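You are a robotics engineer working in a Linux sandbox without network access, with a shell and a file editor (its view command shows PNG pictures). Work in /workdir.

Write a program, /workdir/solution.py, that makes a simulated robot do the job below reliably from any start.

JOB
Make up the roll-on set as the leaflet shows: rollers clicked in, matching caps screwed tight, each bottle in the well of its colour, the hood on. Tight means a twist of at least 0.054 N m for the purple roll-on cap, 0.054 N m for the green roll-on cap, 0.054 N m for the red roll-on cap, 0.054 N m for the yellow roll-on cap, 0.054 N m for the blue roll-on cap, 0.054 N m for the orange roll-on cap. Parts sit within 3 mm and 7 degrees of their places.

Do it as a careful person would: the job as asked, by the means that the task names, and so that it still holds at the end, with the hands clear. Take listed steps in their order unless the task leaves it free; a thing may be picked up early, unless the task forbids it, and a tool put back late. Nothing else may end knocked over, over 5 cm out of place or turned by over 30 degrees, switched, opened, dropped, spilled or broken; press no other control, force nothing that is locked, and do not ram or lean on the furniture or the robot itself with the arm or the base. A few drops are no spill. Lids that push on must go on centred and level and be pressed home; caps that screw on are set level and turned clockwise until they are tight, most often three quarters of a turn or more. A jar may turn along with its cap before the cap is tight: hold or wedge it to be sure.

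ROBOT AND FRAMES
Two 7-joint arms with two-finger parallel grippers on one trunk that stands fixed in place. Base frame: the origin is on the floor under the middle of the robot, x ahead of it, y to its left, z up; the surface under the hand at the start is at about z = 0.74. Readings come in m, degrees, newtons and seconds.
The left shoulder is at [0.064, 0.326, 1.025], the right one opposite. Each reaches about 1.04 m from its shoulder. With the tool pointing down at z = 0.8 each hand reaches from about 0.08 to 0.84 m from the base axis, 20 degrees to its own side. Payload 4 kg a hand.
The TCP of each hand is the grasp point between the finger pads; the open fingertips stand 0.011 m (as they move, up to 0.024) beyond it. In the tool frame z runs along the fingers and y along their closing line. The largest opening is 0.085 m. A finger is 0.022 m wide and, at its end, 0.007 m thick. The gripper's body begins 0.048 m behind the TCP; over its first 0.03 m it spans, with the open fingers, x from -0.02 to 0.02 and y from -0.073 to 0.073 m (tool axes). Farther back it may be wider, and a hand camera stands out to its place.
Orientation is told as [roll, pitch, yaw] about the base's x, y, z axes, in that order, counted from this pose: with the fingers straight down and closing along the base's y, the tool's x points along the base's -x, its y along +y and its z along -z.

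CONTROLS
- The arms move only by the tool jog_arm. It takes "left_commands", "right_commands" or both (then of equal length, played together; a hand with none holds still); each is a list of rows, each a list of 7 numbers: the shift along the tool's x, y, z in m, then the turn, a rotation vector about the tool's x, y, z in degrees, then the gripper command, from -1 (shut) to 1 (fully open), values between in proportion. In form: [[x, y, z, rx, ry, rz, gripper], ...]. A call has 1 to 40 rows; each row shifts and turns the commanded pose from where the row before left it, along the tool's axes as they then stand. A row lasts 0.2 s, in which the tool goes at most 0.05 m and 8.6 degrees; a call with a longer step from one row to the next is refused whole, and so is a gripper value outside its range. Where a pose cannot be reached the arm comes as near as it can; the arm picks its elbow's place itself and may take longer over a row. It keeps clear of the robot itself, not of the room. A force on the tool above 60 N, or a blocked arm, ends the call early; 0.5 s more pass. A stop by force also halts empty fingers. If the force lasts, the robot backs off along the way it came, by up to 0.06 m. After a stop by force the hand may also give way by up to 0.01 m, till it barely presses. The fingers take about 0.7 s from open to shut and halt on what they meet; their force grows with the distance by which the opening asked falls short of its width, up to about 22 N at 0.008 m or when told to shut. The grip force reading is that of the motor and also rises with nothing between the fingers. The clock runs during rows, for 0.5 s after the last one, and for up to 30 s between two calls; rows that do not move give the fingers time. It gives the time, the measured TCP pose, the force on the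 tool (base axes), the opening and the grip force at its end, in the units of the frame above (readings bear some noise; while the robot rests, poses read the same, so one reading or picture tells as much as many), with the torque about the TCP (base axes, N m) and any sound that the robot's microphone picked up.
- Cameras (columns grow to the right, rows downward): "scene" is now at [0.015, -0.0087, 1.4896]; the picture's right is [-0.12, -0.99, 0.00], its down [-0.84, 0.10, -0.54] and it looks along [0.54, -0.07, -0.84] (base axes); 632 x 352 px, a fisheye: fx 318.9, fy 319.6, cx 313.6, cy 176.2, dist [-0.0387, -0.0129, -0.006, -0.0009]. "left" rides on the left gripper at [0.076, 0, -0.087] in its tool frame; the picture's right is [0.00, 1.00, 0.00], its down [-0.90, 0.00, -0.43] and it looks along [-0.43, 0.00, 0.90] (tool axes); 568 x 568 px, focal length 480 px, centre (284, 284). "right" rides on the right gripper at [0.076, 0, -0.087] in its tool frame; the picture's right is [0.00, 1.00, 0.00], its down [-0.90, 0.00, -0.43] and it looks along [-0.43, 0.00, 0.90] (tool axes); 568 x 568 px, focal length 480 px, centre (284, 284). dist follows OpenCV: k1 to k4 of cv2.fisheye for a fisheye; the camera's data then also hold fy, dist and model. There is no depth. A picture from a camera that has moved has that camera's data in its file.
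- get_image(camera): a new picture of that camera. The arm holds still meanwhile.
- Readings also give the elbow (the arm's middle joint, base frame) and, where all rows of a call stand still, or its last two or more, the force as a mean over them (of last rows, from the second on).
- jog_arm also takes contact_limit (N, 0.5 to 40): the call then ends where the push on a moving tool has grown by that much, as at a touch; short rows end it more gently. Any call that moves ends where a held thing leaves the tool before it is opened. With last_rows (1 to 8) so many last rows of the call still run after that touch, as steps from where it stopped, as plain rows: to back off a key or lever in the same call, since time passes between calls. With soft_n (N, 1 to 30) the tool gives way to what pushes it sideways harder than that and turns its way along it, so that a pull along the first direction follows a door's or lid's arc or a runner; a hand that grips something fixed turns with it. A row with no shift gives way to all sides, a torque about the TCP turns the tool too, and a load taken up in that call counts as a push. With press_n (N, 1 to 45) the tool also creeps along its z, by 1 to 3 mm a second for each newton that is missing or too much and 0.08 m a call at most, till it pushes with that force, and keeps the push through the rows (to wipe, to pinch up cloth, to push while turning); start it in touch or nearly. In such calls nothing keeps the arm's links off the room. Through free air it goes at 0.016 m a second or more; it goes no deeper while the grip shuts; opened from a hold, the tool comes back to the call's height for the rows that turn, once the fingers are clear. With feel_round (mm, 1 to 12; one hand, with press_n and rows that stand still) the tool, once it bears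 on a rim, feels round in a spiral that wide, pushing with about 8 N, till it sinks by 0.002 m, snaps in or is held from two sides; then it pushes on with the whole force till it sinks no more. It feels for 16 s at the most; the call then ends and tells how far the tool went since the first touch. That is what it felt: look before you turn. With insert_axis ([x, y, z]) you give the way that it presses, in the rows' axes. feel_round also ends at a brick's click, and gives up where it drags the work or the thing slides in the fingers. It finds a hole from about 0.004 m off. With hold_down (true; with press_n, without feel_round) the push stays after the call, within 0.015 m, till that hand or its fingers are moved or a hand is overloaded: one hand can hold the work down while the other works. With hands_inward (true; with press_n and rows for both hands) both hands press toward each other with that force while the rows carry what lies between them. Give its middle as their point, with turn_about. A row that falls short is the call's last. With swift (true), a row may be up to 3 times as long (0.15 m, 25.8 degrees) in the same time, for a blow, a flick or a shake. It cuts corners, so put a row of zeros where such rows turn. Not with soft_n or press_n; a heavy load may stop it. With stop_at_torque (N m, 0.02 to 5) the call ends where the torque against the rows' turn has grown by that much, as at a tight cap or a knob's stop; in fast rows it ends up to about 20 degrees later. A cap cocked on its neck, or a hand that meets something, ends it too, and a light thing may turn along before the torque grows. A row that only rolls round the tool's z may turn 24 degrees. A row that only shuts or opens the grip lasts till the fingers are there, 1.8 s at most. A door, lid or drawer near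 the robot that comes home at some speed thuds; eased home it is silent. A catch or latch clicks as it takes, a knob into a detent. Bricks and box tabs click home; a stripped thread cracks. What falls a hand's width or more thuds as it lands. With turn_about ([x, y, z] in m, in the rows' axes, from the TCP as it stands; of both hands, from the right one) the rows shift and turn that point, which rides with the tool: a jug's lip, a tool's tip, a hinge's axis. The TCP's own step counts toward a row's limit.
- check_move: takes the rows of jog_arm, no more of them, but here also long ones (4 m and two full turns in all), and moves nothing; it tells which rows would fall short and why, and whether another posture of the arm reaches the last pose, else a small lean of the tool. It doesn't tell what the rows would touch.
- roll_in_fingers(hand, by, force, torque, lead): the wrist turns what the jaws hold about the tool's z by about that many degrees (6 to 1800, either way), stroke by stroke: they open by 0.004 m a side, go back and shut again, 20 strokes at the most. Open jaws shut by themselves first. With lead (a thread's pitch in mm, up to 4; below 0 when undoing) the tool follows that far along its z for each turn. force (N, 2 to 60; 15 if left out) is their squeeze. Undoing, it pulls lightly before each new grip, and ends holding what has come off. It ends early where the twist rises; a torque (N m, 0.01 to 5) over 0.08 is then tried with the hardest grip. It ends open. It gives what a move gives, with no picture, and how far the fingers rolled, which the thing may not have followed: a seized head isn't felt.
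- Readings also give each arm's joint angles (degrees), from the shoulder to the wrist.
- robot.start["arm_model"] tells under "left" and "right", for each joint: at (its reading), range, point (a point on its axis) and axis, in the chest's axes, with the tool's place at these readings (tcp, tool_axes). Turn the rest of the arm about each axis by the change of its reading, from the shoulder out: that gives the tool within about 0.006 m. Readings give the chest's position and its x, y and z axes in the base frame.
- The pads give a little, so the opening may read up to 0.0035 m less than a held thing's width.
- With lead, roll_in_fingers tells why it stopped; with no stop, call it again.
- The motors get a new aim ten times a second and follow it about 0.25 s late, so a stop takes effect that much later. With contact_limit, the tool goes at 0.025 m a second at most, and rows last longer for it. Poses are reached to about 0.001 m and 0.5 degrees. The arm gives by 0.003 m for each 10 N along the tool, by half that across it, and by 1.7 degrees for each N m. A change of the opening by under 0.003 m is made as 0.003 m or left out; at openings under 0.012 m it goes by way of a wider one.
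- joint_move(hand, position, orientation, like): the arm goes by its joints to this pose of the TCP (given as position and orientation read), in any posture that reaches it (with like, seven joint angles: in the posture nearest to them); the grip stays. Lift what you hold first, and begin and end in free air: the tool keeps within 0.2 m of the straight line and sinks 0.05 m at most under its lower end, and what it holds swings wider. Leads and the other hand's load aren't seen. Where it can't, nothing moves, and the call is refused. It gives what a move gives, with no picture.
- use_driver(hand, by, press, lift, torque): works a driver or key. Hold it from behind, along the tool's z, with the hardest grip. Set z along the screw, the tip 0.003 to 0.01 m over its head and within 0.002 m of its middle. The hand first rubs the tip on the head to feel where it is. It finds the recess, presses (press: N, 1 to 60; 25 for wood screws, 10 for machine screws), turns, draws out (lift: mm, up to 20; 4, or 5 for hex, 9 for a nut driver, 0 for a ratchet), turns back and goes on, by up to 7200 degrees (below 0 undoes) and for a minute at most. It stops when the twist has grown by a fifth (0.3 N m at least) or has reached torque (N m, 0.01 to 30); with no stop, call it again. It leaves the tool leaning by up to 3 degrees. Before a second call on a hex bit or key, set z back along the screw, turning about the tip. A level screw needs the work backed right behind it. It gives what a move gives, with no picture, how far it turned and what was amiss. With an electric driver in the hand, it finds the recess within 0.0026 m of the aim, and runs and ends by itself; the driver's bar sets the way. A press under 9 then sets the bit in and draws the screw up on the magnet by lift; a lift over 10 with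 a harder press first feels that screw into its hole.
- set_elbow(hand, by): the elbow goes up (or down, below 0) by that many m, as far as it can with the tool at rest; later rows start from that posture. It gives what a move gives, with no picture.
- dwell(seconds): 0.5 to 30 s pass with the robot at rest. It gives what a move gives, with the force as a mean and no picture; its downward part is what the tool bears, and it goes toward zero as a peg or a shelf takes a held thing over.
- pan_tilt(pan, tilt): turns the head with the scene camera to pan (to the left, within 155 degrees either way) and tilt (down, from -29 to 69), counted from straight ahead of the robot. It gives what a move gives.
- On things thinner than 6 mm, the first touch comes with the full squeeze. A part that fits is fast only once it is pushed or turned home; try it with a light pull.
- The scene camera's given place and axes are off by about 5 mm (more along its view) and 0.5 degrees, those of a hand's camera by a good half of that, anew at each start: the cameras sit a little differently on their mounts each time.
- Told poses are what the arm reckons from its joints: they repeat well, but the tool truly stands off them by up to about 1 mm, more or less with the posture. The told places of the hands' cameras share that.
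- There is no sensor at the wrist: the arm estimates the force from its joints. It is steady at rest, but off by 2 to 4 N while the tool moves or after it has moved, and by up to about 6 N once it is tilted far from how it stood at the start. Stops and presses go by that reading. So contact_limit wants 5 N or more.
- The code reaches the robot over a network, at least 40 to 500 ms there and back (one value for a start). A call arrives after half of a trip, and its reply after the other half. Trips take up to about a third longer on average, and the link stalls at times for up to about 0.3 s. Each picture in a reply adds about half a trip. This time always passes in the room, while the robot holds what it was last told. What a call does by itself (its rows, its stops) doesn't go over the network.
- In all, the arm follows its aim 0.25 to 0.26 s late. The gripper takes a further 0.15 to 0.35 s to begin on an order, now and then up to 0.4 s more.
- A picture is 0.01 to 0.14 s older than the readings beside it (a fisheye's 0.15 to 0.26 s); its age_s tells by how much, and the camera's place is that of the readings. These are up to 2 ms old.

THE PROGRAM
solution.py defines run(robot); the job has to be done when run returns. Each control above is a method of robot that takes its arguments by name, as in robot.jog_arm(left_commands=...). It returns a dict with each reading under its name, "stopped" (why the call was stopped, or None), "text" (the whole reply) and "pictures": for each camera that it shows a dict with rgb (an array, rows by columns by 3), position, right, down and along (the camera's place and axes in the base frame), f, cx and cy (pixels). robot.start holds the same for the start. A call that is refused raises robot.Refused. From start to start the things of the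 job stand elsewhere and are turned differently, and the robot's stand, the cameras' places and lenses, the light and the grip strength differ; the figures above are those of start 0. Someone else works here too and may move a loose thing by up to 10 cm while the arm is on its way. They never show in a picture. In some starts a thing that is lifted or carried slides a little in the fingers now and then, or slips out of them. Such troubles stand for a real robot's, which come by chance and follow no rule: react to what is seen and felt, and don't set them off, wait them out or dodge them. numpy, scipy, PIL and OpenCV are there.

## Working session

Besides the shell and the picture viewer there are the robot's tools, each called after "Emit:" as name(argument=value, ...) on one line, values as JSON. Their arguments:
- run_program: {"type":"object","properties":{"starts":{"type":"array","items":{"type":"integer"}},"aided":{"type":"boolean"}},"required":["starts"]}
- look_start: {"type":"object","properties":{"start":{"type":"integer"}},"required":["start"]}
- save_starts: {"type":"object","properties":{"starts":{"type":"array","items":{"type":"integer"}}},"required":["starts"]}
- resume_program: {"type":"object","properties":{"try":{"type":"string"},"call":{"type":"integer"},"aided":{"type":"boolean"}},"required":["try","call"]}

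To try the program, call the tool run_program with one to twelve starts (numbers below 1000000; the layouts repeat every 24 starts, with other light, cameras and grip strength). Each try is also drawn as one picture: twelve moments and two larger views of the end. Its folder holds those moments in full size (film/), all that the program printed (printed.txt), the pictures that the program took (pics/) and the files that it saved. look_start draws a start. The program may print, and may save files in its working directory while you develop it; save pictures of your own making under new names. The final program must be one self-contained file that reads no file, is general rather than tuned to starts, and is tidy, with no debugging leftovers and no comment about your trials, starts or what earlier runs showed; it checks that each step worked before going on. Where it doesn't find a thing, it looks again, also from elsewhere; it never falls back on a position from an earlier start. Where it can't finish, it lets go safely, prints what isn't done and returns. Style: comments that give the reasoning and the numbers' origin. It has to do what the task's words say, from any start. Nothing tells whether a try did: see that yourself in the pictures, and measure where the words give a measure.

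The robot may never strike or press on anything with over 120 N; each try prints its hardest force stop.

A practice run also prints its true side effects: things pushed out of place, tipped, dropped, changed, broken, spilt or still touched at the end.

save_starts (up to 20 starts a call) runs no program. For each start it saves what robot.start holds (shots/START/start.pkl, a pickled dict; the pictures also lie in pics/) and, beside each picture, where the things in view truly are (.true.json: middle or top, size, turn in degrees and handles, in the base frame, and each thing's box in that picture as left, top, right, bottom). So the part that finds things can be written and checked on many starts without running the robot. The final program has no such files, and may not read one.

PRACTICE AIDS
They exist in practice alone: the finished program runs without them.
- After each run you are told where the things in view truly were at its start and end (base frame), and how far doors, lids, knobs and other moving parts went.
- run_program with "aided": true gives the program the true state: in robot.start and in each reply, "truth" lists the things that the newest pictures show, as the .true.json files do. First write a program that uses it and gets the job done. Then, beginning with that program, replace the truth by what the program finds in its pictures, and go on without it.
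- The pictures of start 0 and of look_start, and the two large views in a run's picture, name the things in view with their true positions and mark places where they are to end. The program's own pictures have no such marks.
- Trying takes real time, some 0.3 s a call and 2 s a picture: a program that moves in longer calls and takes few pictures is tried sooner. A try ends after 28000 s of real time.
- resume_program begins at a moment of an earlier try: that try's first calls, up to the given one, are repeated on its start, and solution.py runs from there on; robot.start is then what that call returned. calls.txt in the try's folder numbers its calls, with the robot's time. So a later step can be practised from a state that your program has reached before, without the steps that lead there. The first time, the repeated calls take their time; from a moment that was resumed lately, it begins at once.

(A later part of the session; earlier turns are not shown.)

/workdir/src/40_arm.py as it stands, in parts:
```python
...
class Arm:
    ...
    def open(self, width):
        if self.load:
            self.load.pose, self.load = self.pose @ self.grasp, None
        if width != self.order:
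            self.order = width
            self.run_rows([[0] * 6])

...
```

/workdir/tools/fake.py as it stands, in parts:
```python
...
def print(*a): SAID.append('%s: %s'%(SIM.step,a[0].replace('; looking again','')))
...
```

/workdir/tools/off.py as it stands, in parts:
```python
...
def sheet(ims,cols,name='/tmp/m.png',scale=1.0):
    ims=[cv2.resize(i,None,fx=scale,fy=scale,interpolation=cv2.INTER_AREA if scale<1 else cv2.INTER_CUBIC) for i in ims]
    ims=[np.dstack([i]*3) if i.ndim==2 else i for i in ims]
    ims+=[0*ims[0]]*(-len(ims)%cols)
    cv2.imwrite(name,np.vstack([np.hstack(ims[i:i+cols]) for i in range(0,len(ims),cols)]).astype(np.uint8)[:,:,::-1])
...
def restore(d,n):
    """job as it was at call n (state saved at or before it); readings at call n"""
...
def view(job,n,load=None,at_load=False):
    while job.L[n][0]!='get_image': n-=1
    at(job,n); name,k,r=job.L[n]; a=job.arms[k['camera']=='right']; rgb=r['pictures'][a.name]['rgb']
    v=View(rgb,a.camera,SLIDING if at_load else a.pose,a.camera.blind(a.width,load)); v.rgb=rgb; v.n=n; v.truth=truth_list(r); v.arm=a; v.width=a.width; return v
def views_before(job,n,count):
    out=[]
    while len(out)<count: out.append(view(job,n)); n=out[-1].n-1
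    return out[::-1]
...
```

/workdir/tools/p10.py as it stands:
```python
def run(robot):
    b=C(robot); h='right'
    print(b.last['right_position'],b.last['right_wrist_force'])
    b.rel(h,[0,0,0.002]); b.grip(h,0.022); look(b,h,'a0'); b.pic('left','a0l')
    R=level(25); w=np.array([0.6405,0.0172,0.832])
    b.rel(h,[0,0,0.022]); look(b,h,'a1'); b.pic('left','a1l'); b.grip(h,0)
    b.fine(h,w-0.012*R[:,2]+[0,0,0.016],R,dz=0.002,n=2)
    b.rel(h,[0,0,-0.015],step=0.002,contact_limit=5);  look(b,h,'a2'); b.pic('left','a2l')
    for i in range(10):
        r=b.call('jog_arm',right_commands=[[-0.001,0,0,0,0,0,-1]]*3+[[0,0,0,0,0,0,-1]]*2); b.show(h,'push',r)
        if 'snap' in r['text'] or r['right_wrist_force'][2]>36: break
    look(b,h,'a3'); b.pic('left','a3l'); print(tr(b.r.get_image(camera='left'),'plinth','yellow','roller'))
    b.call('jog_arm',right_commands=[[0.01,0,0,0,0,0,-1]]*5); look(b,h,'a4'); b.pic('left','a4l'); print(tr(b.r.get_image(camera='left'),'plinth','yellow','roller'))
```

```bash
cd /workdir; for k in 45 46 47 39 30; do echo "== $k"; grep -E '!!|lifted|above|plan|lowered' runs/032_start$k/notes.txt | grep -v block | cut -c1-160 | head -60; done; cat /tmp/p10.py
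```

```text
== 45
  lifted [113] w=0.0380 err [-0.9 -0.4 -0.3] yaw -0.0 tilt 0
  above [119] w=0.0380 err [-0.1  0.5 -0.4] yaw 0.1 tilt 1
  lowered [124] [-0.1 -0.5 -0.5]
  plan hood (0.711,-0.095) right (0, 0, 0) cost 0.0
  lifted [157] w=0.0455 err [ 0.3 -0.2 -9.1] yaw 0.0 tilt 0
  above [162] w=0.0455 err [ -0.2   0.5 -10.1] yaw 0.4 tilt 1
  lowered [172] [ 1.1  0.1 -0.1]
  plan ASIDE (0.40,0.20) hood (0.604,-0.106) left (0, 0, 4) cost 0.4
  lifted [200] w=0.0461 err [ 1.3  2.  -9.6] yaw 0.1 tilt 3
  plan hood (0.400,0.200) right (180, 0, 0) cost 0.0
  lifted [232] w=0.0455 err [ -1.4  -1.2 -10.2] yaw -0.1 tilt 0
  above [237] w=0.0455 err [ -0.2  -1.7 -10.8] yaw 0.4 tilt 0
  lowered [256] [ 2.  -0.7 -1.7]
  plan ASIDE (0.68,0.28) hood (0.609,-0.106) left (180, 0, -4) cost 0.7
  lifted [283] w=0.0461 err [ 1.1 -1.3 -8.7] yaw 0.2 tilt 3
  plan hood (0.680,0.280) left (180, 10, 0) cost 0.5
  lifted [314] w=0.0455 err [ -0.3   0.1 -10.1] yaw -0.1 tilt 0
  above [319] w=0.0455 err [ 0.3  0.3 -9.9] yaw 0.1 tilt 0
  lowered [325] [ 0.3 -2.1 -0.7]
== 46
  lifted [111] w=0.0380 err [ 0.9  0.1 -0. ] yaw -0.4 tilt 0
  above [115] w=0.0380 err [ 1.  -0.2  0.4] yaw -0.5 tilt 0
  lowered [121] [0.1 0.2 0.4]
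  plan hood (0.790,-0.003) left (0, 20, 12) cost 4.2
  lifted [153] w=0.0508 err [ 6.  -0.1 -8.2] yaw 0.4 tilt 0
  above [158] w=0.0508 err [ 3.9 -0.1 -9.7] yaw -0.3 tilt 12
  !! [287] the hood does not go in
  plan hood (0.397,-0.402) right (0, 0, 0) cost 0.8
  lifted [397] w=0.0455 err [-0.5  0.5 -9.7] yaw -0.5 tilt 0
  above [403] w=0.0455 err [ 0.6 -1.9 -9.6] yaw -0.6 tilt 0
  lowered [410] [ 0.2  0.  -0.3]
  plan ASIDE (0.40,-0.40) hood (0.676,-0.040) right (0, 0, 0) cost 0.5
  lifted [442] w=0.0461 err [ 0.1 -0.8 -9.4] yaw -0.2 tilt 0
  plan hood (0.400,-0.400) right (0, 0, 0) cost 0.8
  lifted [474] w=0.0455 err [ 1.3 -0.2 -3.6] yaw -0.3 tilt 0
  above [480] w=0.0455 err [ 0.3 -1.  -3.7] yaw 0.3 tilt 1
  lowered [488] [ 0.8 -0.   6.1]
  plan ASIDE (0.44,-0.44) hood (0.676,-0.039) right (180, 0, -4) cost 1.0
  lifted [520] w=0.0475 err [-1.2 -0.3 -9.5] yaw 0.4 tilt 1
  plan hood (0.440,-0.440) right (0, 0, 0) cost 0.8
  lifted [553] w=0.0461 err [-0.4 -2.  -9.3] yaw -0.2 tilt 0
  above [559] w=0.0461 err [ 0.3 -2.2 -9.5] yaw -0.6 tilt 0
  lowered [569] [-0.4 -0.2 -0.1]
== 47
  lifted [110] w=0.0381 err [-0.5  0.5  0.4] yaw -0.0 tilt 0
  above [114] w=0.0381 err [0.2 0.9 3.1] yaw 0.1 tilt 1
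  lowered [181] [0.  1.2 2.6]
  plan hood (0.803,-0.084) right (180, 10, -12) cost 2.8
  lifted [209] w=0.0509 err [ 6.6  0.4 -8.2] yaw -0.1 tilt 0
  above [214] w=0.0504 err [-4.2 -1.1 -9.3] yaw -0.7 tilt 11
  lowered [326] [-2.6 -0.6  4.3]
  plan ASIDE (0.48,-0.44) hood (0.660,-0.083) right (0, 0, 0) cost 0.5
  lifted [358] w=0.0461 err [-1.7 15.9 -9.4] yaw -0.4 tilt 0
  plan hood (0.480,-0.440) right (0, 0, 0) cost 0.0
  lifted [387] w=0.0456 err [ 5.3  5.8 -9.6] yaw 0.3 tilt 0
  above [392] w=0.0456 err [-0.8  8.2 -9.7] yaw -0.2 tilt 1
  lowered [479] [-0.2 -1.9 11.5]
  plan ASIDE (0.48,-0.44) hood (0.660,-0.082) right (180, 0, -4) cost 1.0
  lifted [511] w=0.0472 err [  1.7   1.7 -18.1] yaw -0.8 tilt 6
  plan hood (0.480,-0.440) right (0, 0, 0) cost 0.0
  lifted [540] w=0.0456 err [-1.7 -1.5 -9.8] yaw -0.4 tilt 0
  above [545] w=0.0456 err [  0.2   2.1 -10. ] yaw -0.4 tilt 0
  lowered [554] [-0.1  1.1 -0.4]
== 39
  lifted [218] w=0.0380 err [ 0.2 -0.  -0.2] yaw 0.2 tilt 0
  above [222] w=0.0380 err [-0.2 -0.3  0.4] yaw 0.3 tilt 0
  lowered [229] [ 0.9  0.6 -0.1]
  plan hood (0.835,-0.090) right (180, 10, -16) cost 5.2
  lifted [257] w=0.0513 err [ 8.4  1.  -8.3] yaw 0.0 tilt 2
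  above [262] w=0.0509 err [ 5.1  0.5 -9.1] yaw -0.9 tilt 14
  !! [401] the hood does not go in
  plan hood (0.560,0.205) right (180, 10, 0) cost 2.1
  lifted [509] w=0.0460 err [-0.1 -0.2 -9.9] yaw 0.0 tilt 0
  above [514] w=0.0456 err [ 0.  -0.  -9.5] yaw 0.2 tilt 0
  lowered [534] [ 1.6  1.8 -0.3]
  plan ASIDE (0.48,0.20) hood (0.706,-0.073) right (0, 0, 0) cost 0.8
  lifted [566] w=0.0460 err [  0.3   0.4 -10.6] yaw -0.1 tilt 0
  plan hood (0.480,0.200) right (0, 10, -8) cost 2.2
  lifted [595] w=0.0483 err [-0.4 -3.4 -9.5] yaw -0.3 tilt 2
  above [600] w=0.0464 err [ 1.  -0.1 -6.8] yaw -0.7 tilt 3
  lowered [684] [1.9 1.2 1.7]
  plan ASIDE (0.48,0.20) hood (0.707,-0.073) right (0, 0, 0) cost 1.5
  lifted [716] w=0.0460 err [ -0.9  12.5 -10.2] yaw 0.3 tilt 0
  plan hood (0.480,0.200) right (0, 10, -8) cost 2.2
  lifted [747] w=0.0483 err [ 0.4 -3.4 -8.4] yaw -0.2 tilt 2
  above [752] w=0.0483 err [ 1.9  1.  -8.9] yaw -0.5 tilt 6
  lowered [762] [ 0.8  0.1 -0.6]
== 30
  lifted [109] w=0.0381 err [0.3 0.7 0.4] yaw 0.1 tilt 0
  above [113] w=0.0381 err [-0.4 -0.3  0.8] yaw 0.1 tilt 0
  lowered [122] [-0.3  0.2  1. ]
  plan hood (0.831,-0.120) right (180, 20, -16) cost 6.0
  lifted [150] w=0.0517 err [ 8.5  0.9 -7.7] yaw 0.3 tilt 0
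  above [155] w=0.0517 err [ 5.3  0.6 -9.6] yaw -0.7 tilt 16
  !! [293] the hood does not go in
  plan hood (0.471,-0.412) right (180, 20, 4) cost 3.4
  lifted [395] w=0.0464 err [-1.  -0.  -9.8] yaw 0.5 tilt 2
  above [400] w=0.0464 err [-0.3  0.5 -9.7] yaw -0.0 tilt 2
  lowered [423] [-0.9 -0.1  0.1]
  plan ASIDE (0.48,-0.40) hood (0.734,-0.066) right (180, 10, 0) cost 1.2
  lifted [455] w=0.0455 err [ -0.6   0.7 -11.1] yaw 0.1 tilt 0
  plan hood (0.480,-0.400) right (0, 20, 4) cost 3.4
  lifted [486] w=0.0469 err [-0.7 -0.9 -8.9] yaw -0.2 tilt 2
  above [491] w=0.0469 err [-0.6  0.7 -9.8] yaw 0.1 tilt 2
  lowered [539] [ 0.4 -0.  -0.9]
  !! [551] the set is not where it was
exec(open('/workdir/tools/off.py').read())
import re
def readlog(d):
    with open(f'/workdir/runs/{d}/log.pkl','rb') as f: return [pickle.load(f)]
for d in sys.argv[1:]:
    txt=open(f'/workdir/runs/{d}/notes.txt').read()
    for which,n in (('first',int(re.search(r'fit bottle \w+  \(call (\d+)',txt).group(1))),('last',int(re.search(r'fit hood \w+  \(call (\d+)',txt).group(1)))):
        job=restore(d,n); room=job.room; h=room.one('hood'); room.set_heights((room.foreign<0).sum(2)*VOXEL)
        if which=='first': p=job.plan_aside(h)
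        else:
            seat=job.seat('hood',None); p=job.plan_fit([h],[seat,seat@standing(0,0,0,180)],[t for t in room.things if t.fitted])
        print(d,which,np.round(h.pose.p[:2],2),round(h.pose.yaw),'set',np.round(room.one('plinth').pose.p[:2],2),round(p.cost,1),p.grip and (p.arm.name,p.grip.turned,p.grip.tilt,p.grip.roll,p.aside),flush=True)
```

```bash
cd /workdir; sed -n 1,330p src/30_vision.py
```

```text
# ---------------------------------------------------------------- pictures

# Log green/red and log blue/red of each colour, less those of the table's wood.
HUES = {"purple": (-0.3, 0.64), "green": (0.83, 0.4), "red": (-0.86, -0.72), "yellow": (-0.03, -1.06),
        "blue": (0.58, 1.46), "orange": (-0.43, -1.06), "white": (0.14, 0.37)}


class Camera:
    """A hand camera: its lens, its place on the hand, and how it sees the table's wood."""

    def __init__(self, mount, picture):
        self.mount = mount
        self.focal = picture["f"]
        # The told centre counts from a pixel's corner, OpenCV from its middle.
        self.centre = np.array([picture["cx"], picture["cy"]]) - 0.5
        self.size = picture["rgb"].shape[:2]
        self.wood = None

    def project(self, tool, points):
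        seen = (tool @ self.mount).inverse().apply(points)
        return seen[..., :2] / np.maximum(seen[..., 2:], 0.01) * self.focal + self.centre

    def covered(self, tool, solids, rim):
        """The pixels that convex solids cover, and a rim around them."""
        mask = np.zeros(self.size, np.uint8)
        for points in solids:
            pixels = np.clip(self.project(tool, points), -5000, 5000)
            cv2.fillConvexPoly(mask, cv2.convexHull(np.round(pixels).astype(np.int32)), 1)
        return cv2.dilate(mask, np.ones((2 * rim + 1, 2 * rim + 1), np.uint8)) > 0

    def blind(self, opening, load=None):
        """The pixels behind the fingers and what they hold. The rim of 10 allows for the links' rough shape."""
        solids = [lattice(*box, 1.0) for box in finger_boxes(opening)]
        return self.covered(Pose([0, 0, 0]), solids + ([] if load is None else [load]), 10)


def sample(image, pixels):
    """The image's values at the pixels; NaN outside it."""
    flat = pixels.reshape(-1, 2).astype(np.float32)
    count = len(flat)
    flat = np.resize(flat, (count // 1000 + 1, 1000, 2)) if count else np.zeros((1, 1, 2), np.float32)
    values = cv2.remap(image, flat[..., 0], flat[..., 1], cv2.INTER_LINEAR,
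                       borderMode=cv2.BORDER_CONSTANT, borderValue=(np.nan,) * 4)
    return values.reshape(-1, *image.shape[2:])[:count].reshape(pixels.shape[:-1] + image.shape[2:])


def ramp(values, zero, one):
    return np.clip((values - zero) / (one - zero), 0, 1)


def mean_of(values, axis=None, empty=np.nan):
    """The mean of the values that are not NaN."""
    count = np.isfinite(values).sum(axis)
    return np.where(count > 0, np.nansum(values, axis) / np.maximum(count, 1), empty)


def likeness(tone, colour):
    """How much a tone, counted from the wood's, is like a colour: 1 for the colour itself, 0 for wood and other colours."""
    bright, green, blue = np.moveaxis(tone, -1, 0)
    hue = np.array(HUES[colour])
    along = (green * hue[0] + blue * hue[1]) / (hue @ hue)
    aside = (green * hue[1] - blue * hue[0]) / np.linalg.norm(hue)
    # Warm light from the table moves purple and green across their hue, and the others only along it.
    spread = 0.33 if colour in ("purple", "green") else 0.17
    like = np.clip(along, 0, 1) * np.exp(-(aside / (0.06 + spread * np.hypot(green, blue))) ** 2)
    # White lies on the way from wood to blue, and differs from the black holders by brightness.
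    return like * ramp(along, 2.2, 1.6) * ramp(bright, -0.5, -0.2) if colour == "white" else like


class View:
    """A picture as logarithms of brightness, green/red and blue/red, each less that of the table's wood.
    That takes out the light's strength and colour, and a shadow changes the first of them alone."""

    def __init__(self, rgb, camera, tool, blind=False):
        self.camera, self.tool = camera, tool
        smooth = cv2.GaussianBlur(rgb.astype(np.float32), (0, 0), 0.8) + 6
        log = np.log(smooth)
        self.tone = np.dstack([np.log(smooth.mean(2)), log[..., 1] - log[..., 0], log[..., 2] - log[..., 0]])
        self.tone[blind] = np.nan
        self.cues = {}

    @property
    def eye(self):
        return (self.tool @ self.camera.mount).p

    def project(self, points):
        return self.camera.project(self.tool, points)

    def cue(self, name):
        """The last three are kept, which bounds the memory that a survey takes."""
        image = self.cues.pop(name) if name in self.cues else self.work_out(name).astype(np.float32)
        self.cues = dict([*self.cues.items(), (name, image)][-3:])
        return image

    def at(self, name, points):
        if name in HUES:
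            return likeness(sample(self.tone, self.project(points)) - self.camera.wood, name)
        return sample(self.cue(name), self.project(points))

    def work_out(self, name):
        """An image that is about 1 on things of one kind, 0 on wood and NaN where nothing can be told."""
        if name in HUES:
            return likeness(self.tone - self.camera.wood, name)
        bright, green, blue = np.moveaxis(self.tone - self.camera.wood, 2, 0)
        if name == "shade":
            return 1 - np.exp(bright)
        if name == "bare":
            return ramp(np.hypot(green * 2, blue), 0.24, 0.2) * ramp(bright, -1.3, -1.2)
        if name == "black":
            return ramp(np.hypot(green - HUES["white"][0], blue - HUES["white"][1]), 0.2, 0.15) * ramp(bright, -0.15, -0.2)
        if name == "tint":
            # The hood's top greys the wood by 0.25 to 0.5, and its walls by 0.15 less.
            return np.clip(cv2.GaussianBlur(blue + green, (0, 0), 1.0) / 0.3, -0.2, 1.7)
        # Brightness is counted from the lighter wood nearby, since the arms cast wide, soft shadows.
        small = cv2.resize(np.nan_to_num(np.minimum(bright, 0.3)), None, fx=0.125, fy=0.125)
        around = cv2.GaussianBlur(ndimage.percentile_filter(small, 65, 21), (0, 0), 4)
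        dark = cv2.resize(around, bright.shape[::-1]) - bright
        if name == "dark":
            return dark
        if name == "solid":
            return np.maximum(ramp(np.hypot(green * 2, blue), 0.12, 0.42), ramp(dark, 0.2, 0.7))
        if name == "walnut":
            # The plinth is 0.5 darker and 0.1 redder than the table; its recess's walls are to count no more.
            return (ramp(dark, 0.0, 0.6) + ramp(cv2.GaussianBlur(green, (0, 0), 0.8), 0.0, -0.12)) / 2
        if name == "dark wood":
            return ramp(dark, 0.0, 0.6) * ramp(np.hypot(green * 2, blue), 0.48, 0.36)
        raise KeyError(name)


# ---------------------------------------------------------------- outlines

# Each shape is a list of convex solids in the thing's own axes.
SHAPES = {
    "bottle": [lathe((0, 9.3), (1, 10), (48.5, 10), (51, 8.6), (52.5, 6.7)), lathe((52, 6.5), (62, 6.5))],
    "roller": [lathe((0, 6.65), (8, 6.65), (9.5, 5.2)), lathe((-7, 3.6), (-6, 4.4), (0, 4.4))],
    "cap": [lathe((0, 9.8), (24.3, 9.8), (25, 9.1))],
    "block": [ring(WELL_RADIUS, BLOCK[2]) + [x, 0, 0] for x in WELL_STEPS],
    "plinth": [box_points((PLINTH[0] - 0.001, PLINTH[1] - 0.0007, PLINTH[2] - 0.0005))],
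    "hood": [box_points((HOOD[0], HOOD[1], 0.0)) + UP * HOOD[2]],
}
WELL = [ring(WELL_RADIUS, WELL_DEPTH)]
# An upright roller's side is mostly too shaded to look white: its top rim alone is sought.
UPRIGHT_SHAPES = {"roller": [lathe((7.5, 6.65), (8, 6.65))]}
NECK = [lathe((47.5, 10), (48.5, 10), (51, 8.6), (52.5, 6.7)), SHAPES["bottle"][1]]
# The rubber pads of the open fingers, in tool axes: 22 x 37 mm, 1.6 mm thick, the tips' corners rounded by 5 mm.
PAD_EDGE = np.r_[ring(0.0049, 0, 24)[:7, :2] + [0.006, 0.0061], [[0.0109, -0.0263]]]
PADS = [np.array([[0.0004 + x * flip, y * side, z] for x, z in PAD_EDGE for flip in (1, -1) for y in (0.0425, 0.0441)])
        for side in (1, -1)]
CUES = {"bottle": "solid", "roller": "white", "block": "dark", "plinth": "walnut", "hood": "tint"}


def outline(view, shape, pose):
    """Points on the shape's outline (own axes), every 3 pixels, and the outward normals in the picture."""
    hulls = []
    for solid in shape:
        pixels = view.project(pose.apply(solid)).astype(np.float32)
        order = cv2.convexHull(pixels, returnPoints=False, clockwise=False)[:, 0]
        hulls.append((pixels[order], solid[order]))
    points, normals = [], []
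    for pixels, corners in hulls:
        sides = np.roll(pixels, -1, 0) - pixels
        lengths = np.linalg.norm(sides, axis=1) + 1e-9
        starts = np.r_[0, np.cumsum(lengths)]
        ticks = np.arange(0, starts[-1], max(3, starts[-1] / 400))
        side = np.searchsorted(starts, ticks, "right") - 1
        share = ((ticks - starts[side]) / lengths[side])[:, None]
        normal = np.c_[sides[side, 1], -sides[side, 0]] / lengths[side, None]
        outside = pixels[side] + share * sides[side] + normal
        keep = np.ones(len(ticks), bool)
        for other, _ in hulls:
            if other is not pixels:
                edge = np.roll(other, -1, 0) - other
                facing = np.c_[edge[:, 1], -edge[:, 0]] / (np.linalg.norm(edge, axis=1)[:, None] + 1e-9)
                keep &= (outside @ facing.T - (other * facing).sum(1)).max(1) > 1
        points.append((corners[side] + share * (np.roll(corners, -1, 0) - corners)[side])[keep])
        normals.append(normal[keep])
    return np.vstack(points), np.vstack(normals)


def uncovered(view, cue, things):
    """The cue, less what the things cover. The hood covers nothing."""
    solids = [thing.pose.apply(thing.points()) for thing in things if thing.kind != "hood"]
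    return np.where(view.camera.covered(view.tool, solids, 3), np.float32(np.nan), view.cue(cue))


class Sighting:
    """One shape, sought by one cue in several views. What other things cover is left out."""

    def __init__(self, views, shape, cue, others=(), upright=None):
        self.shape, self.upright = shape, upright or shape
        corners = np.vstack(shape)
        self.middle = (corners.min(0) + corners.max(0)) / 2
        self.long_axis = np.ptp(corners, axis=0).argmax()
        self.layers = [(view, uncovered(view, cue, others)) for view in views]

    def profiles(self, pose, offsets):
        """The cue across the outline, at these offsets (pixels, outward)."""
        shape = self.upright if pose.R[2, 2] > 0.5 else self.shape
        for view, image in self.layers:
            points, normals = outline(view, shape, pose)
            pixels = view.project(pose.apply(points))
            yield view, points, normals, pixels, sample(image, pixels[:, None] + normals[:, None] * offsets[:, None])

    def contrast(self, pose):
        """How much stronger the cue is just inside the outline than just outside.
        It counts for less where few points are seen, or where only a part of the shape's length fits."""
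        found = np.vstack([np.zeros((0, 2))] + [
            np.c_[points[:, self.long_axis], values[:, 0] - values[:, 1]]
            for _, points, _, _, values in self.profiles(pose, np.array([-2.5, 2.5]))])
        along, steps = found[np.isfinite(found[:, 1])].T
        if not len(steps):
            return 0.0
        sixth = np.digitize(along, np.linspace(along.min(), along.max(), 7)[1:-1])
        means = ndimage.mean(steps, sixth, np.unique(sixth))
        return float((means.mean() - means.std() / 2) * len(steps) / (len(steps) + 10))

    def moved(self, pose, shift, spin):
        pivot, R = pose.apply(self.middle), turn("z", spin)
        return Pose(pivot + shift + R @ (pose.p - pivot), R @ pose.R)

    def settle(self, pose, shift, spin):
        """The best of all poses within a level shift and a spin. The root keeps a few strong edges from winning."""
        spans = np.diag([shift, shift, spin])
        trials = lattice((-1, 1), (-1, 1), (-1, 1), 0.17)
        offsets = np.arange(-40, 40.1, 0.5)
        votes = -1e-6 * abs(trials).sum(1)
        for view, points, normals, pixels, values in self.profiles(pose, offsets):
            fall = np.sqrt(np.fmax(0, -ndimage.gaussian_filter1d(values, 2.4, axis=1, order=1, truncate=2)))
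            motion = [((view.project(self.moved(pose, [x, y, 0], a).apply(points)) - pixels) * normals).sum(1)
                      for x, y, a in spans]
            index = np.clip(np.rint((trials @ motion - offsets[0]) * 2), 0, len(offsets) - 1).astype(int)
            votes += fall[np.arange(len(points)), index].sum(1)
        x, y, a = trials[votes.argmax()] @ spans
        return self.moved(pose, [x, y, 0], a)

    def edges(self, pose, reach):
        """For each outline point, the steepest fall of the cue within reach (pixels)."""
        offsets = np.arange(-reach - 1.5, reach + 1.51, 0.25)
        found = []
        for view, points, normals, pixels, values in self.profiles(pose, offsets):
            seen = np.isfinite(values).all(1)
            if seen.sum() >= 8:
                fall = -ndimage.gaussian_filter1d(values[seen], 3, axis=1, order=1, mode="nearest")[:, 6:-6]
                # A view's points share their errors, so together they count as 50 at the most.
                weight = ramp(fall.max(1), 0, max(np.percentile(fall.max(1), 70), 1e-6)) * min(1, 50 / seen.sum())
                targets = pixels[seen] + normals[seen] * offsets[6:-6][fall.argmax(1)][:, None]
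                found.append((view, points[seen], normals[seen], targets, weight))
        return found

    def solve(self, place, spread, reaches):
        """The parameters, all zero at first, for which place() puts the outline on the edges.
        Spread is how far each may be off. One more parameter takes up the edge's shift by blur."""
        spread = np.r_[spread, 0.5]
        x = np.zeros(len(spread))
        for reach in reaches:
            edges = self.edges(place((x * spread)[:-1]), reach)
            if not edges:
                break

            def misfit(trial):
                pose = place((trial * spread)[:-1])
                return trial[-1] * spread[-1] + np.concatenate([
                    ((view.project(pose.apply(points)) - targets) * normals).sum(1)
                    for view, points, normals, targets, _ in edges])

            errors = misfit(x)
            slopes = np.array([misfit(x + 0.01 * way) - errors for way in np.eye(len(x))]) / 0.01
            step = np.zeros(len(x))
            for _ in range(6):
                weights = np.concatenate([edge[4] for edge in edges]) / (1 + ((errors + step @ slopes) * 3 / reach) ** 2)
                step = -np.linalg.solve(slopes * weights @ slopes.T + np.eye(len(x)), slopes * weights @ errors + x)
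            x += step
        return (x * spread)[:-1]

    def refine(self, pose, shift=0.006, spin=3.0, rise=0.0):
        """The pose, shifted and turned on the table to fit; its height may change by about rise."""
        pose = self.settle(pose, shift, spin)
        x = self.solve(lambda x: self.moved(pose, x[:3], x[3]), [0.003, 0.003, rise, spin], (4, 3, 2, 2))
        return self.moved(pose, x[:3], x[3])


def calibrate(camera, shots):
    """Takes pictures of the table, each with the pose of the open hand. The table's middle is mostly bare wood.
    The camera's place on the hand is told about 3 mm and 0.3 degrees wrong; the pads show it ten times better,
    and in the mean of the pictures they stand before an even ground."""
    patch = lattice((0.36, 0.72), (-0.45, 0.3), (TABLE, TABLE), 0.006)
    fingers = camera.blind(FULL_OPENING)
    tones = [sample(View(rgb, camera, tool, fingers).tone, camera.project(tool, patch)) for rgb, tool in shots]
    camera.wood = np.nanmedian(np.vstack(tones), 0)
    hand, told = Pose([0, 0, 0]), camera.mount
    sighting = Sighting([View(np.mean([rgb for rgb, _ in shots], 0), camera, hand)], PADS, "shade")
    for spin, reaches in ((0.0, (40, 30, 20, 12, 8)), (1.0, (6, 4, 2, 2, 2))):
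        def place(x, first=camera.mount):
            camera.mount = Pose([0, 0, 0], Rotation.from_rotvec(x[3:], degrees=True).as_matrix()) @ (first + x[:3])
            return hand

        place(sighting.solve(place, [0.005] * 3 + [spin] * 3, reaches))
    if np.linalg.norm(camera.mount.p - told.p) > 0.015:
        print("a camera does not make out its fingers; its told place is used")
        camera.mount = told


# ---------------------------------------------------------------- finding things

class Map:
    """A grid over a part of the table, on which the views are laid together."""

    def __init__(self, area, cell):
        self.cell = cell
        self.xs, self.ys = (np.arange(low, high, cell) for low, high in area)
        self.points = np.stack(np.meshgrid(self.xs, self.ys, [0.0], indexing="ij"), -1)[:, :, 0]

    def lay(self, view, image, height):
        """The view's image as it falls on a level plane at this height."""
        seen, camera = (view.tool @ view.camera.mount).inverse(), view.camera
        lens = np.array([[camera.focal, 0, camera.centre[0]], [0, camera.focal, camera.centre[1]], UP])
        plane = np.c_[seen.R[:, 1] * self.cell, seen.R[:, 0] * self.cell, seen.apply(self.points[0, 0] + UP * height)]
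        return cv2.warpPerspective(image, lens @ plane, (len(self.ys), len(self.xs)),
                                   flags=cv2.INTER_LINEAR | cv2.WARP_INVERSE_MAP, borderValue=np.nan)

    def layers(self, views, cue, height, others=()):
        return np.array([self.lay(view, uncovered(view, cue, others), height) for view in views])

    def offsets(self, radius):
        ticks = np.arange(-round(radius / self.cell), round(radius / self.cell) + 1) * self.cell
        return np.meshgrid(ticks, ticks, indexing="ij")

    @staticmethod
    def stand_out(image, inner, outer):
        """The mean under one template less that under another, where enough of both is seen."""
```

```bash
cd /workdir; sed -n 331,601p src/30_vision.py; cat tools/off.py
```

```text
        means = []
        for template in (inner, outer):
            kernel = template.astype(np.float32) / template.sum()
            seen = cv2.filter2D(np.isfinite(image).astype(np.float32), -1, kernel, borderType=cv2.BORDER_CONSTANT)
            total = cv2.filter2D(np.nan_to_num(image).astype(np.float32), -1, kernel, borderType=cv2.BORDER_CONSTANT)
            means.append(np.where(seen > (0.6 if template is inner else 0.25), total / np.maximum(seen, 0.1), np.nan))
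        return means[0] - means[1]

    def peaks(self, score, apart, least, count):
        score = np.nan_to_num(score)
        tops = np.argwhere((score == ndimage.maximum_filter(score, round(2 * apart / self.cell))) & (score > least))
        return sorted(map(tuple, tops), key=lambda cell: -score[cell])[:count]

    def spots(self, views, cue, height, radius, gap, others):
        """Places where the cue fills a disc but not the ring at the gap's distance around it."""
        away = np.hypot(*self.offsets(gap + 0.004))
        disc, rim = away <= radius, (away >= gap) & (away <= gap + 0.004)
        score = self.stand_out(mean_of(self.layers(views, cue, height, others), 0), disc, rim)
        return [self.points[cell] for cell in self.peaks(score, 0.012, 0.15, 30)]


def facing(views, point, count=3):
    """The views that show a point, the nearest first."""
    seen = [view for view in views if np.isfinite(sample(view.tone, view.project(point + ring(0.012, 0, 6)))).all()]
    return sorted(seen, key=lambda view: np.linalg.norm(view.eye - point))[:count]


def fit_box(sighting, pose, rise=0.0):
    """A box's pose, from one that is up to 25 mm off, and by about rise in height. The edge of a thing
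    beside it is easily taken for one of its own, so the fit starts from all around."""
    starts = [sighting.settle(pose + pose.R @ shift, 0.008, 4.0) for shift in (0 * UP, *ring(0.014, 0, 4))]
    return max((sighting.refine(start, 0.004, 1.5, rise) for start in starts), key=sighting.contrast)


def find_box(views, kind, others, rise=0.0):
    """Matches for the plinth, the block or the hood, each with its score. It stands about rise above the table."""
    length, width, height = BOXES[kind] + UP * rise
    grid = Map(AREA, VOXEL)
    cue = "dark wood" if kind == "plinth" else CUES[kind]
    image = mean_of(grid.layers(views, cue, TABLE + height, others), 0)
    table = table_cells(views)
    image[~table] = np.nan
    if kind == "hood":
        # The wood under it shows through just one pane, and so is less grey than paper or the black holder.
        opaque = ramp(mean_of(grid.layers(views, cue, TABLE, others), 0, 0.0), 1.2, 1.4).astype(np.float32)
    dx, dy = grid.offsets(length / 2 + 0.02)
    yaws, scores = np.arange(-180, 0, 3.0), []
    for yaw in yaws:
        c, s, _ = level_way(yaw)
        along, across = dx * c + dy * s, dy * c - dx * s
        u, v = abs(along) - length / 2, abs(across) - width / 2
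        inner = (u < 0) & (v < 0)
        rim = (u < 0.012) & (v < 0.012) & ~inner
        if kind == "block":
            to_well = np.hypot(abs(u[..., None] + length / 2 - WELL_STEPS[3:]).min(-1), v + width / 2)
            score = grid.stand_out(image, to_well < WELL_RADIUS - 0.002, inner & (to_well > WELL_RADIUS + 0.001))
        elif kind == "plinth":
            # Its edge alone is still seen when the block is in it.
            inner &= (u > -0.01) | (v > -0.01)
            score = grid.stand_out(image, inner, rim) + grid.stand_out(image, inner & (u > -0.02), rim & (v < 0))
        else:
            # Its far side may be seen against a leaflet, which is as grey; both ends and the other side must show.
            ends = [(along * way > length / 2 - 0.02) & (v < 0) for way in (1, -1)]
            sides = [(across * way > 0) & (u < 0) for way in (1, -1)]
            steps = [np.nan_to_num(grid.stand_out(image, inner & part, rim & part)) for part in ends + sides]
            score = 2 * np.minimum.reduce([*steps[:2], np.maximum(*steps[2:])])
            score *= ramp(cv2.filter2D(opaque, -1, inner / inner.sum()), 0.5, 0.15)
        scores.append(np.nan_to_num(score) * table)
    scores = np.array(scores)
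    found = []
    for cell in grid.peaks(scores.max(0), 0.02, 0.3, 4):
        sighting = Sighting(facing(views, grid.points[cell] + UP * (TABLE + height), 4), SHAPES[kind], CUES[kind], others)
        pose = standing(*grid.points[cell][:2], TABLE + rise, yaws[scores[(slice(None),) + cell].argmax()])
        pose = fit_box(sighting, pose, rise)
        found.append((Thing(kind, pose), (sighting.contrast(pose) + scores.max(0)[cell]) / 2))
    return found


def resting_poses(kind, point):
    """The ways in which a round part can rest with its middle over a point: on its side, and upright."""
    radius, low, high = ROUND[kind]
    middle = (low + high) / 2
    poses = [lying(*(point - level_way(h) * middle)[:2], TABLE + radius, h) for h in range(0, 360, 20)]
    return poses, standing(*point[:2], TABLE - low)


def label_colour(views, bottle):
    """The colour of a bottle's two coloured bands, and how fully the views show it there."""
    votes, total = np.zeros(len(COLOURS)), 1.0
    normals = ring(1.0, 0, 24) @ bottle.pose.R.T
    for view, height in itertools.product(views, (0.008, 0.011, 0.014, 0.038, 0.041, 0.044)):
        points = bottle.pose.apply(ring(ROUND["bottle"][0], height, 24))
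        sight = view.eye - points
        frontal = np.maximum(0, (sight * normals).sum(1) / np.linalg.norm(sight, axis=1) - 0.2)
        shown = np.array([view.at(colour, points) for colour in COLOURS])
        votes += np.nansum(shown * frontal, 1)
        total += frontal[np.isfinite(shown[0])].sum()
    return COLOURS[votes.argmax()], votes.max() / total


def read_block(views, block):
    """Turns the block's pose so that its labels are on its -y side, and gives each colour's well along its x."""
    poses = [block.pose, block.pose @ Pose([0, 0, 0], turn("z", 180))]
    votes = np.zeros((2, len(COLOURS), len(WELL_STEPS)))
    label = lattice((-0.007, 0.007), (-BLOCK[1] / 2, -BLOCK[1] / 2), (0.017, 0.023), 0.003)
    for (side, pose), view in itertools.product(enumerate(poses), views):
        sight = view.eye - pose.apply(label[0])
        frontal = max(0, -sight @ pose.R[:, 1] / np.linalg.norm(sight) - 0.15)
        points = pose.apply(label + np.outer(WELL_STEPS, [1, 0, 0])[:, None])
        votes[side] += [mean_of(view.at(colour, points), 1, 0.0) * frontal for colour in COLOURS]
    side = votes.max(2).min(1).argmax()
    wells = votes[side].argmax(1)
    if len(set(wells)) < len(COLOURS) or votes[side].max(1).min() < 0.03:
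        raise Trouble("the block's labels cannot be read")
    block.pose = poses[side]
    return dict(zip(COLOURS, WELL_STEPS[wells]))


def is_seated(views, block):
    """Whether both end wells show where a block at this pose has them. One that is shifted by a well's
    step lacks one, and the rim of the recess holds an end 7 mm up."""
    sighting = Sighting(views, WELL, "dark")
    wells = [block @ Pose([x, 0, BLOCK[2] - WELL_DEPTH]) for x in WELL_STEPS[[0, -1]]]
    found = [sighting.refine(well, 0.003, 0.0, 0.004) for well in wells]
    return all(sighting.contrast(seen) > 0.25 and (seen.p - well.p)[2] < 0.003 and np.hypot(*(seen.p - well.p)[:2]) < 0.0025
               for seen, well in zip(found, wells))


def open_end_lead(views, cap):
    """Above zero if the cap's pose has its ends right; a close, slanting view adds up to about 0.5.
    An open end is darker in its middle than on its rim, and far darker than the cap's side."""
    lead, radius = 0.0, ROUND["cap"][0]
    for view, (height, outward) in itertools.product(views, ((0.0, -1), (ROUND["cap"][2], 1))):
        sight = cap.pose.inverse().apply(view.eye) - UP * height
        frontal = outward * sight[2] / np.linalg.norm(sight) - 0.25
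        side = [level_way(heading_of(sight) + a) * radius + UP * (height - outward * 0.006) for a in range(-50, 51, 10)]
        middle, rim, side = (np.percentile(view.at("dark", cap.pose.apply(np.array(points))), share) for points, share
                             in ((ring(0.0035, height), 75), (ring(0.0082, height), 40), (side, 50)))
        # This sum is 0.6 at the most for a closed end, and 1 at the least for an open one.
        hollow = middle - rim + (middle - side) / 2
        if frontal > 0 and np.isfinite(hollow):
            lead -= outward * frontal * np.clip(hollow - 0.8, -0.3, 0.3) / np.linalg.norm(sight)
    return lead


def hue_match(view, things):
    """How fully the differences between the things' hues show at their places; the hood's veil leaves a third."""
    seen = sample(view.tone, view.project(np.array([thing.middle for thing in things])))[:, 1:]
    hues = np.where(np.isfinite(seen), [HUES[thing.colour] for thing in things], np.nan)
    hues -= mean_of(hues, 0)
    return np.nansum(seen * hues) / (np.nansum(hues ** 2) + 0.01)


def turned_over(thing):
    """The thing's pose with its two ends exchanged."""
    return thing.pose @ Pose(UP * sum(ROUND[thing.kind][1:]), turn("x", 180))


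def sight_of(views, thing, others):
    cue = thing.colour if thing.kind == "cap" else CUES[thing.kind]
    others = [other for other in others if other is not thing and not thing.raised]
    return Sighting(views, SHAPES[thing.kind], cue, others, UPRIGHT_SHAPES.get(thing.kind))


def presence(views, thing):
    """The score of a round part at its place in the set. A bottle's outline is weak there, so its label counts."""
    near = facing(views, thing.middle, 6)
    if thing.kind == "bottle":
        colour, shown = label_colour(near, thing)
        return min(0.6, 3 * shown) * (colour == thing.colour)
    sighting = sight_of(near[:4], thing, [])
    return sighting.contrast(sighting.refine(thing.pose, 0.003, 0.0))


def rest_on_table(views, thing, others):
    """Tries every way in which a round part can rest about where it is; gives the best one's score."""
    sighting = sight_of(views, thing, others)

    def score(pose):
        # From above, a short part on its end looks much like one on its side, which is far more likely.
        return sighting.contrast(pose) * (0.8 if thing.kind != "bottle" and abs(pose.R[2, 2]) > 0.5 else 1)

    for _ in range(2):
        sides, upright = resting_poses(thing.kind, thing.middle)
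        poses = sorted(sides, key=sighting.contrast)[-3:] + [upright]
        thing.pose = max((sighting.settle(pose, 0.005, 12.0) for pose in poses), key=score)
        if score(thing.pose) < 0.12:
            return 0.0
    thing.pose = sighting.refine(thing.pose, 0.002, 12.0)
    if thing.kind == "cap" and open_end_lead(views, thing) < 0:
        thing.pose = turned_over(thing)
    return score(thing.pose)


def find_round(views, kind, colour, others, count):
    """Matches for a bottle, a roller or one colour's cap, each with its score."""
    grid = Map(AREA, 0.002)
    radius, low, high = ROUND[kind]
    small = [other for other in others if other.kind in ROUND]
    searches = [(radius, radius * 0.75, (high - low) * 0.6, count + 4)]
    if kind == "bottle":
        searches.append((0.05, 0.007, 0.018, count + 8))
    found = []
    for height, disc, gap, most in searches:
        spots = grid.spots(views, colour if kind == "cap" else CUES[kind], TABLE + height, disc, gap, small)
        spots = [spot + UP * (TABLE + radius) for spot in spots]
        for spot in [spot for spot in spots if all(other.distance(spot[None])[0] > 0.002 for other in others)][:most]:
            thing = Thing(kind, Pose(spot), colour)
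            near = facing(views, spot, 4)
            score = rest_on_table(near, thing, others)
            if score > 0:
                # Parts of the set lie free, unlike glints on the other kits and drawings on the leaflets.
                around = ring(0.022, TABLE) + [*thing.middle[:2], 0]
                bare = [sample(uncovered(view, "bare", others + [thing]), view.project(around)) for view in near]
                score *= 0.4 + 0.6 * mean_of(np.array(bare), empty=0.0)
                if kind == "bottle":
                    thing.colour, shown = label_colour(facing(views, thing.middle, 9), thing)
                    score *= ramp(shown, 0.03, 0.15)
                found.append((thing, score))
    return found


def table_cells(views):
    """Which cells of the room's map lie on the table: its bare wood, and all that is behind that."""
    grid = Map(AREA, VOXEL)
    bare = ndimage.binary_opening(mean_of(grid.layers(views, "bare", TABLE), 0, 0.0) > 0.6, iterations=2)
    labels, _ = ndimage.label(bare)
    cells = np.argwhere(labels == np.bincount(labels[bare]).argmax())[:, ::-1]
    table = np.zeros(bare.shape, np.uint8)
    cv2.fillConvexPoly(table, cv2.convexHull(np.r_[cells, cells + [0, len(grid.xs)]].astype(np.int32)), 1)
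    return table > 0


def carved(views, things):
    """Level by level from the table up, the cells that may be filled: a ray that ends on bare wood,
    or on one of the things, met nothing else."""
    grid = Map(AREA, VOXEL)
    parts = [thing.pose.apply(thing.points()) for thing in things]
    free = [np.where(view.camera.covered(view.tool, parts, 6), np.float32(1), view.cue("bare")) for view in views]
    free = [cv2.erode(np.nan_to_num(image), np.ones((5, 5), np.uint8)) for image in free]
    filled = ndimage.binary_erosion(table_cells(views), iterations=2, border_value=1)
    for height in np.arange(0.5, 30) * VOXEL:
        for view, image in zip(views, free):
            filled = filled & ~(grid.lay(view, image, TABLE + height) > 0.5)
        yield filled


def foreign_heights(views, things):
    """How high anything but the set's parts may stand on each cell."""
    grid = Map(AREA, VOXEL)
    levels = list(carved(views, things))
    seen = ndimage.binary_erosion(np.isfinite(grid.layers(views, "bare", TABLE)).any(0), iterations=2)
    heights = np.sum(levels, 0) * VOXEL * seen
    # Rays pass a wide, flat thing too steeply to show that it is flat. The black roller holder is one.
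    black = ndimage.binary_opening(mean_of(grid.layers(views, "black", TABLE + 0.014), 0, 0.0) > 0.6, iterations=2)
    holder = ndimage.binary_dilation(ndimage.binary_fill_holes(black), iterations=3)
    heights[holder] = np.minimum(heights[holder], 0.015)
    # What reaches the map's far edge is a leaflet: 0.27 m high, leaning back from its foot by 20 degrees.
    # Gaps are closed where it shows drawings of wood, and where the hood hides its foot.
    paper = ndimage.grey_opening(levels[0] & ~holder, (3, 15), mode="nearest")
    labels, _ = ndimage.label(ndimage.grey_closing(paper, (11, 1), mode="nearest"))
    leaflets = np.isin(labels, labels[-1]) & (labels > 0)
    hidden = next(carved(views, [thing for thing in things if thing.kind != "hood"]))
    leaflets |= ndimage.grey_closing(leaflets, (1, round(0.3 / VOXEL)), mode="nearest") & hidden
    # The opening has also shaved the corners of one that stands askew.
    leaflets = ndimage.binary_dilation(leaflets, np.ones((3, 1)), 2, levels[0])
    depth = np.cumsum(np.maximum.accumulate(leaflets, 0), 0) * VOXEL
    # Its first cell is the blur of its foot. Reckoning with 18 degrees leaves a margin that grows with the height.
    return np.where(depth > 0, np.clip((depth - 1.5 * VOXEL) / math.tan(math.radians(18)), 0, 0.27), heights)


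import pickle,glob,sys,time,os
for _f in sorted(glob.glob('/workdir/src/*.py')): exec(compile(open(_f).read(),_f,'exec'))
np.set_printoptions(precision=4,suppress=True,linewidth=190)
def readlog(d):
    out=[]
    with open(f'/workdir/runs/{d}/log.pkl','rb') as f:
        while True:
            try: out.append(pickle.load(f))
            except (EOFError,pickle.UnpicklingError): return out
class FakeRobot:
    class Refused(Exception): pass
    def __init__(s,start): s.start=start
def truth_list(r):
    T=(r.get('truth') if isinstance(r,dict) else None) or []
    return T['things'] if isinstance(T,dict) else T
def load(d):
    L=readlog(d); link=Link(FakeRobot(L[0][2])); room=Room(); arms={n:Arm(link,room,n) for n in ('left','right')}
    views=[]; truth={}
    for i,(name,k,r) in enumerate(L):
        if isinstance(r,str): continue
        if 'left_position' in r: link.readings=r
        for t in truth_list(r): truth[(t['name'],)+(tuple(t['centre']) if 'insert' in t['name'] else ())]=t
        if name=='get_image' and k['camera']!='scene':
            a=arms[k['camera']]; v=View(r['pictures'][a.name]['rgb'],a.camera,a.pose,a.camera.blind(a.width)); v.arm=a.name; v.rgb=r["pictures"][a.name]["rgb"]; v.n=i; v.truth=truth_list(r); v.width=a.width; views.append(v)
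    return views,list(truth.values()),arms
def sheet(ims,cols,name='/tmp/m.png',scale=1.0):
    ims=[cv2.resize(i,None,fx=scale,fy=scale,interpolation=cv2.INTER_AREA if scale<1 else cv2.INTER_CUBIC) for i in ims]
    ims=[np.dstack([i]*3) if i.ndim==2 else i for i in ims]
    ims+=[0*ims[0]]*(-len(ims)%cols)
    cv2.imwrite(name,np.vstack([np.hstack(ims[i:i+cols]) for i in range(0,len(ims),cols)]).astype(np.uint8)[:,:,::-1])
def tagged(d):
    V,T,A=load(d); learn_wood(V[:14]); tags={}
    for l in open(f'/workdir/runs/{d}/printed.txt'):
        w=l.split()
        if w and w[0]=='VIEW': tags[int(w[1])]=' '.join(w[2:-4])
    for v in V: v.tag=tags.get(v.n,'survey')
    return V,T,A
def tpose(T,key):
    t=[t for t in T if key in t['name']][0]; return standing(t['centre'][0],t['centre'][1],TABLE,t['yaw'])
def draw(v,shape,pose,im=None,col=(255,0,255)):
    im=v.rgb.copy() if im is None else im
    pts,_=outline(v,shape,pose)
    for u in np.round(v.project(pose.apply(pts))).astype(int)[::2]:
        if 0<=u[0]<568 and 0<=u[1]<568: im[u[1],u[0]]=col
    return im
def calibrated(d):
    V,T,A=tagged(d)
    for n,a in A.items():
        t=tpose(T,'block'); calibrate(a.camera,[v for v in V if v.tag=='block' and v.arm==n]+facing([v for v in V[:14] if v.arm==n],t.p,2),t)
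    return V,T,A
def restore(d,n):
    """job as it was at call n (state saved at or before it); readings at call n"""
    L=readlog(d); job=Job(FakeRobot(L[0][2]))
    ks=sorted(int(f.split('state')[1][:-4]) for f in glob.glob(f'/workdir/runs/{d}/state*.pkl')); k=max([k for k in ks if k<=n] or ks[:1])
    st=pickle.load(open(f'/workdir/runs/{d}/state{k}.pkl','rb')); room=job.room
    for dd in st['things']:
        t=Thing(dd['kind'],None); t.__dict__.update(dd); t.pose=Pose(*dd['pose']); room.things.append(t)
    room.foreign=np.load(f'/workdir/runs/{d}/'+st['foreign']).astype(np.float32); room.table=st['table']; job.wells=st['wells']; job.calibrated=True
    for a,(p,R,w) in zip(job.arms,st['cams']): a.camera.mount=Pose(p,R); a.camera.wood=w
    job.L=L; at(job,n); return job
def at(job,n):
    for name,k,r in job.L[:n+1][::-1]:
        if not isinstance(r,str) and 'left_position' in r: job.link.readings=r; return
def view(job,n,load=None,at_load=False):
    while job.L[n][0]!='get_image': n-=1
    at(job,n); name,k,r=job.L[n]; a=job.arms[k['camera']=='right']; rgb=r['pictures'][a.name]['rgb']
    v=View(rgb,a.camera,SLIDING if at_load else a.pose,a.camera.blind(a.width,load)); v.rgb=rgb; v.n=n; v.truth=truth_list(r); v.arm=a; v.width=a.width; return v
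def views_before(job,n,count):
    out=[]
    while len(out)<count: out.append(view(job,n)); n=out[-1].n-1
    return out[::-1]
def grey(x,lo=0,hi=1): return np.clip((np.nan_to_num(x,nan=lo)-lo)/(hi-lo)*255,0,255).astype(np.uint8)
```

```bash
cd /workdir; export OMP_NUM_THREADS=1; grep -n -E 'locate|lifted' runs/032_start47/notes.txt | cut -c1-150; cat > /tmp/h1.py <<'E'
exec(open('/workdir/tools/off.py').read())
ims=[]
job=restore('032_start47',380)
for n in (352,381):
    for v in views_before(job,n,2): ims.append(v.rgb); print(v.n,[ (t['name'],t['centre'],t['yaw'],t.get('size')) for t in v.truth if 'hood' in t['name']])
v=view(job,393); ims.append(v.rgb); v=view(job,505); ims.append(v.rgb)
sheet(ims,3,scale=0.9)
E
python /tmp/h1.py
```

```text
10:  locate [90] block contrast 0.75 err [0.6 0.7 0.2] yaw 0.2 tilt 0
13:  locate [101] block contrast 0.71 err [0.3 0.4 0.2] yaw 0.1 tilt 0
14:  lifted [110] w=0.0381 err [-0.5  0.5  0.4] yaw -0.0 tilt 0
29:  locate [200] hood contrast 0.67 err [-0.1  1.  -9.2] yaw 0.1 tilt 0
30:  lifted [209] w=0.0509 err [ 6.6  0.4 -8.2] yaw -0.1 tilt 0
50:  locate [349] hood contrast 0.88 err [-2.  15.  -9.8] yaw -0.0 tilt 0
51:  lifted [358] w=0.0461 err [-1.7 15.9 -9.4] yaw -0.4 tilt 0
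55:  locate [378] hood contrast 0.69 err [ 5.   5.8 -9.3] yaw 0.4 tilt 0
56:  lifted [387] w=0.0456 err [ 5.3  5.8 -9.6] yaw 0.3 tilt 0
72:  locate [502] hood contrast 0.45 err [  0.8   1.1 -18. ] yaw -1.5 tilt 6
73:  lifted [511] w=0.0472 err [  1.7   1.7 -18.1] yaw -0.8 tilt 6
77:  locate [531] hood contrast 0.96 err [-0.6 -1.1 -9.6] yaw -0.5 tilt 0
78:  lifted [540] w=0.0456 err [-1.7 -1.5 -9.8] yaw -0.4 tilt 0
347 [('clear display hood', [0.66, -0.085, 0.808], 97.0, [0.224, 0.046, 0.108])]
349 [('clear display hood', [0.66, -0.085, 0.808], 97.0, [0.224, 0.046, 0.108])]
376 [('clear display hood', [0.492, -0.429, 0.794], -135.0, [0.224, 0.046, 0.108])]
378 [('clear display hood', [0.492, -0.429, 0.794], -135.0, [0.224, 0.046, 0.108])]
```

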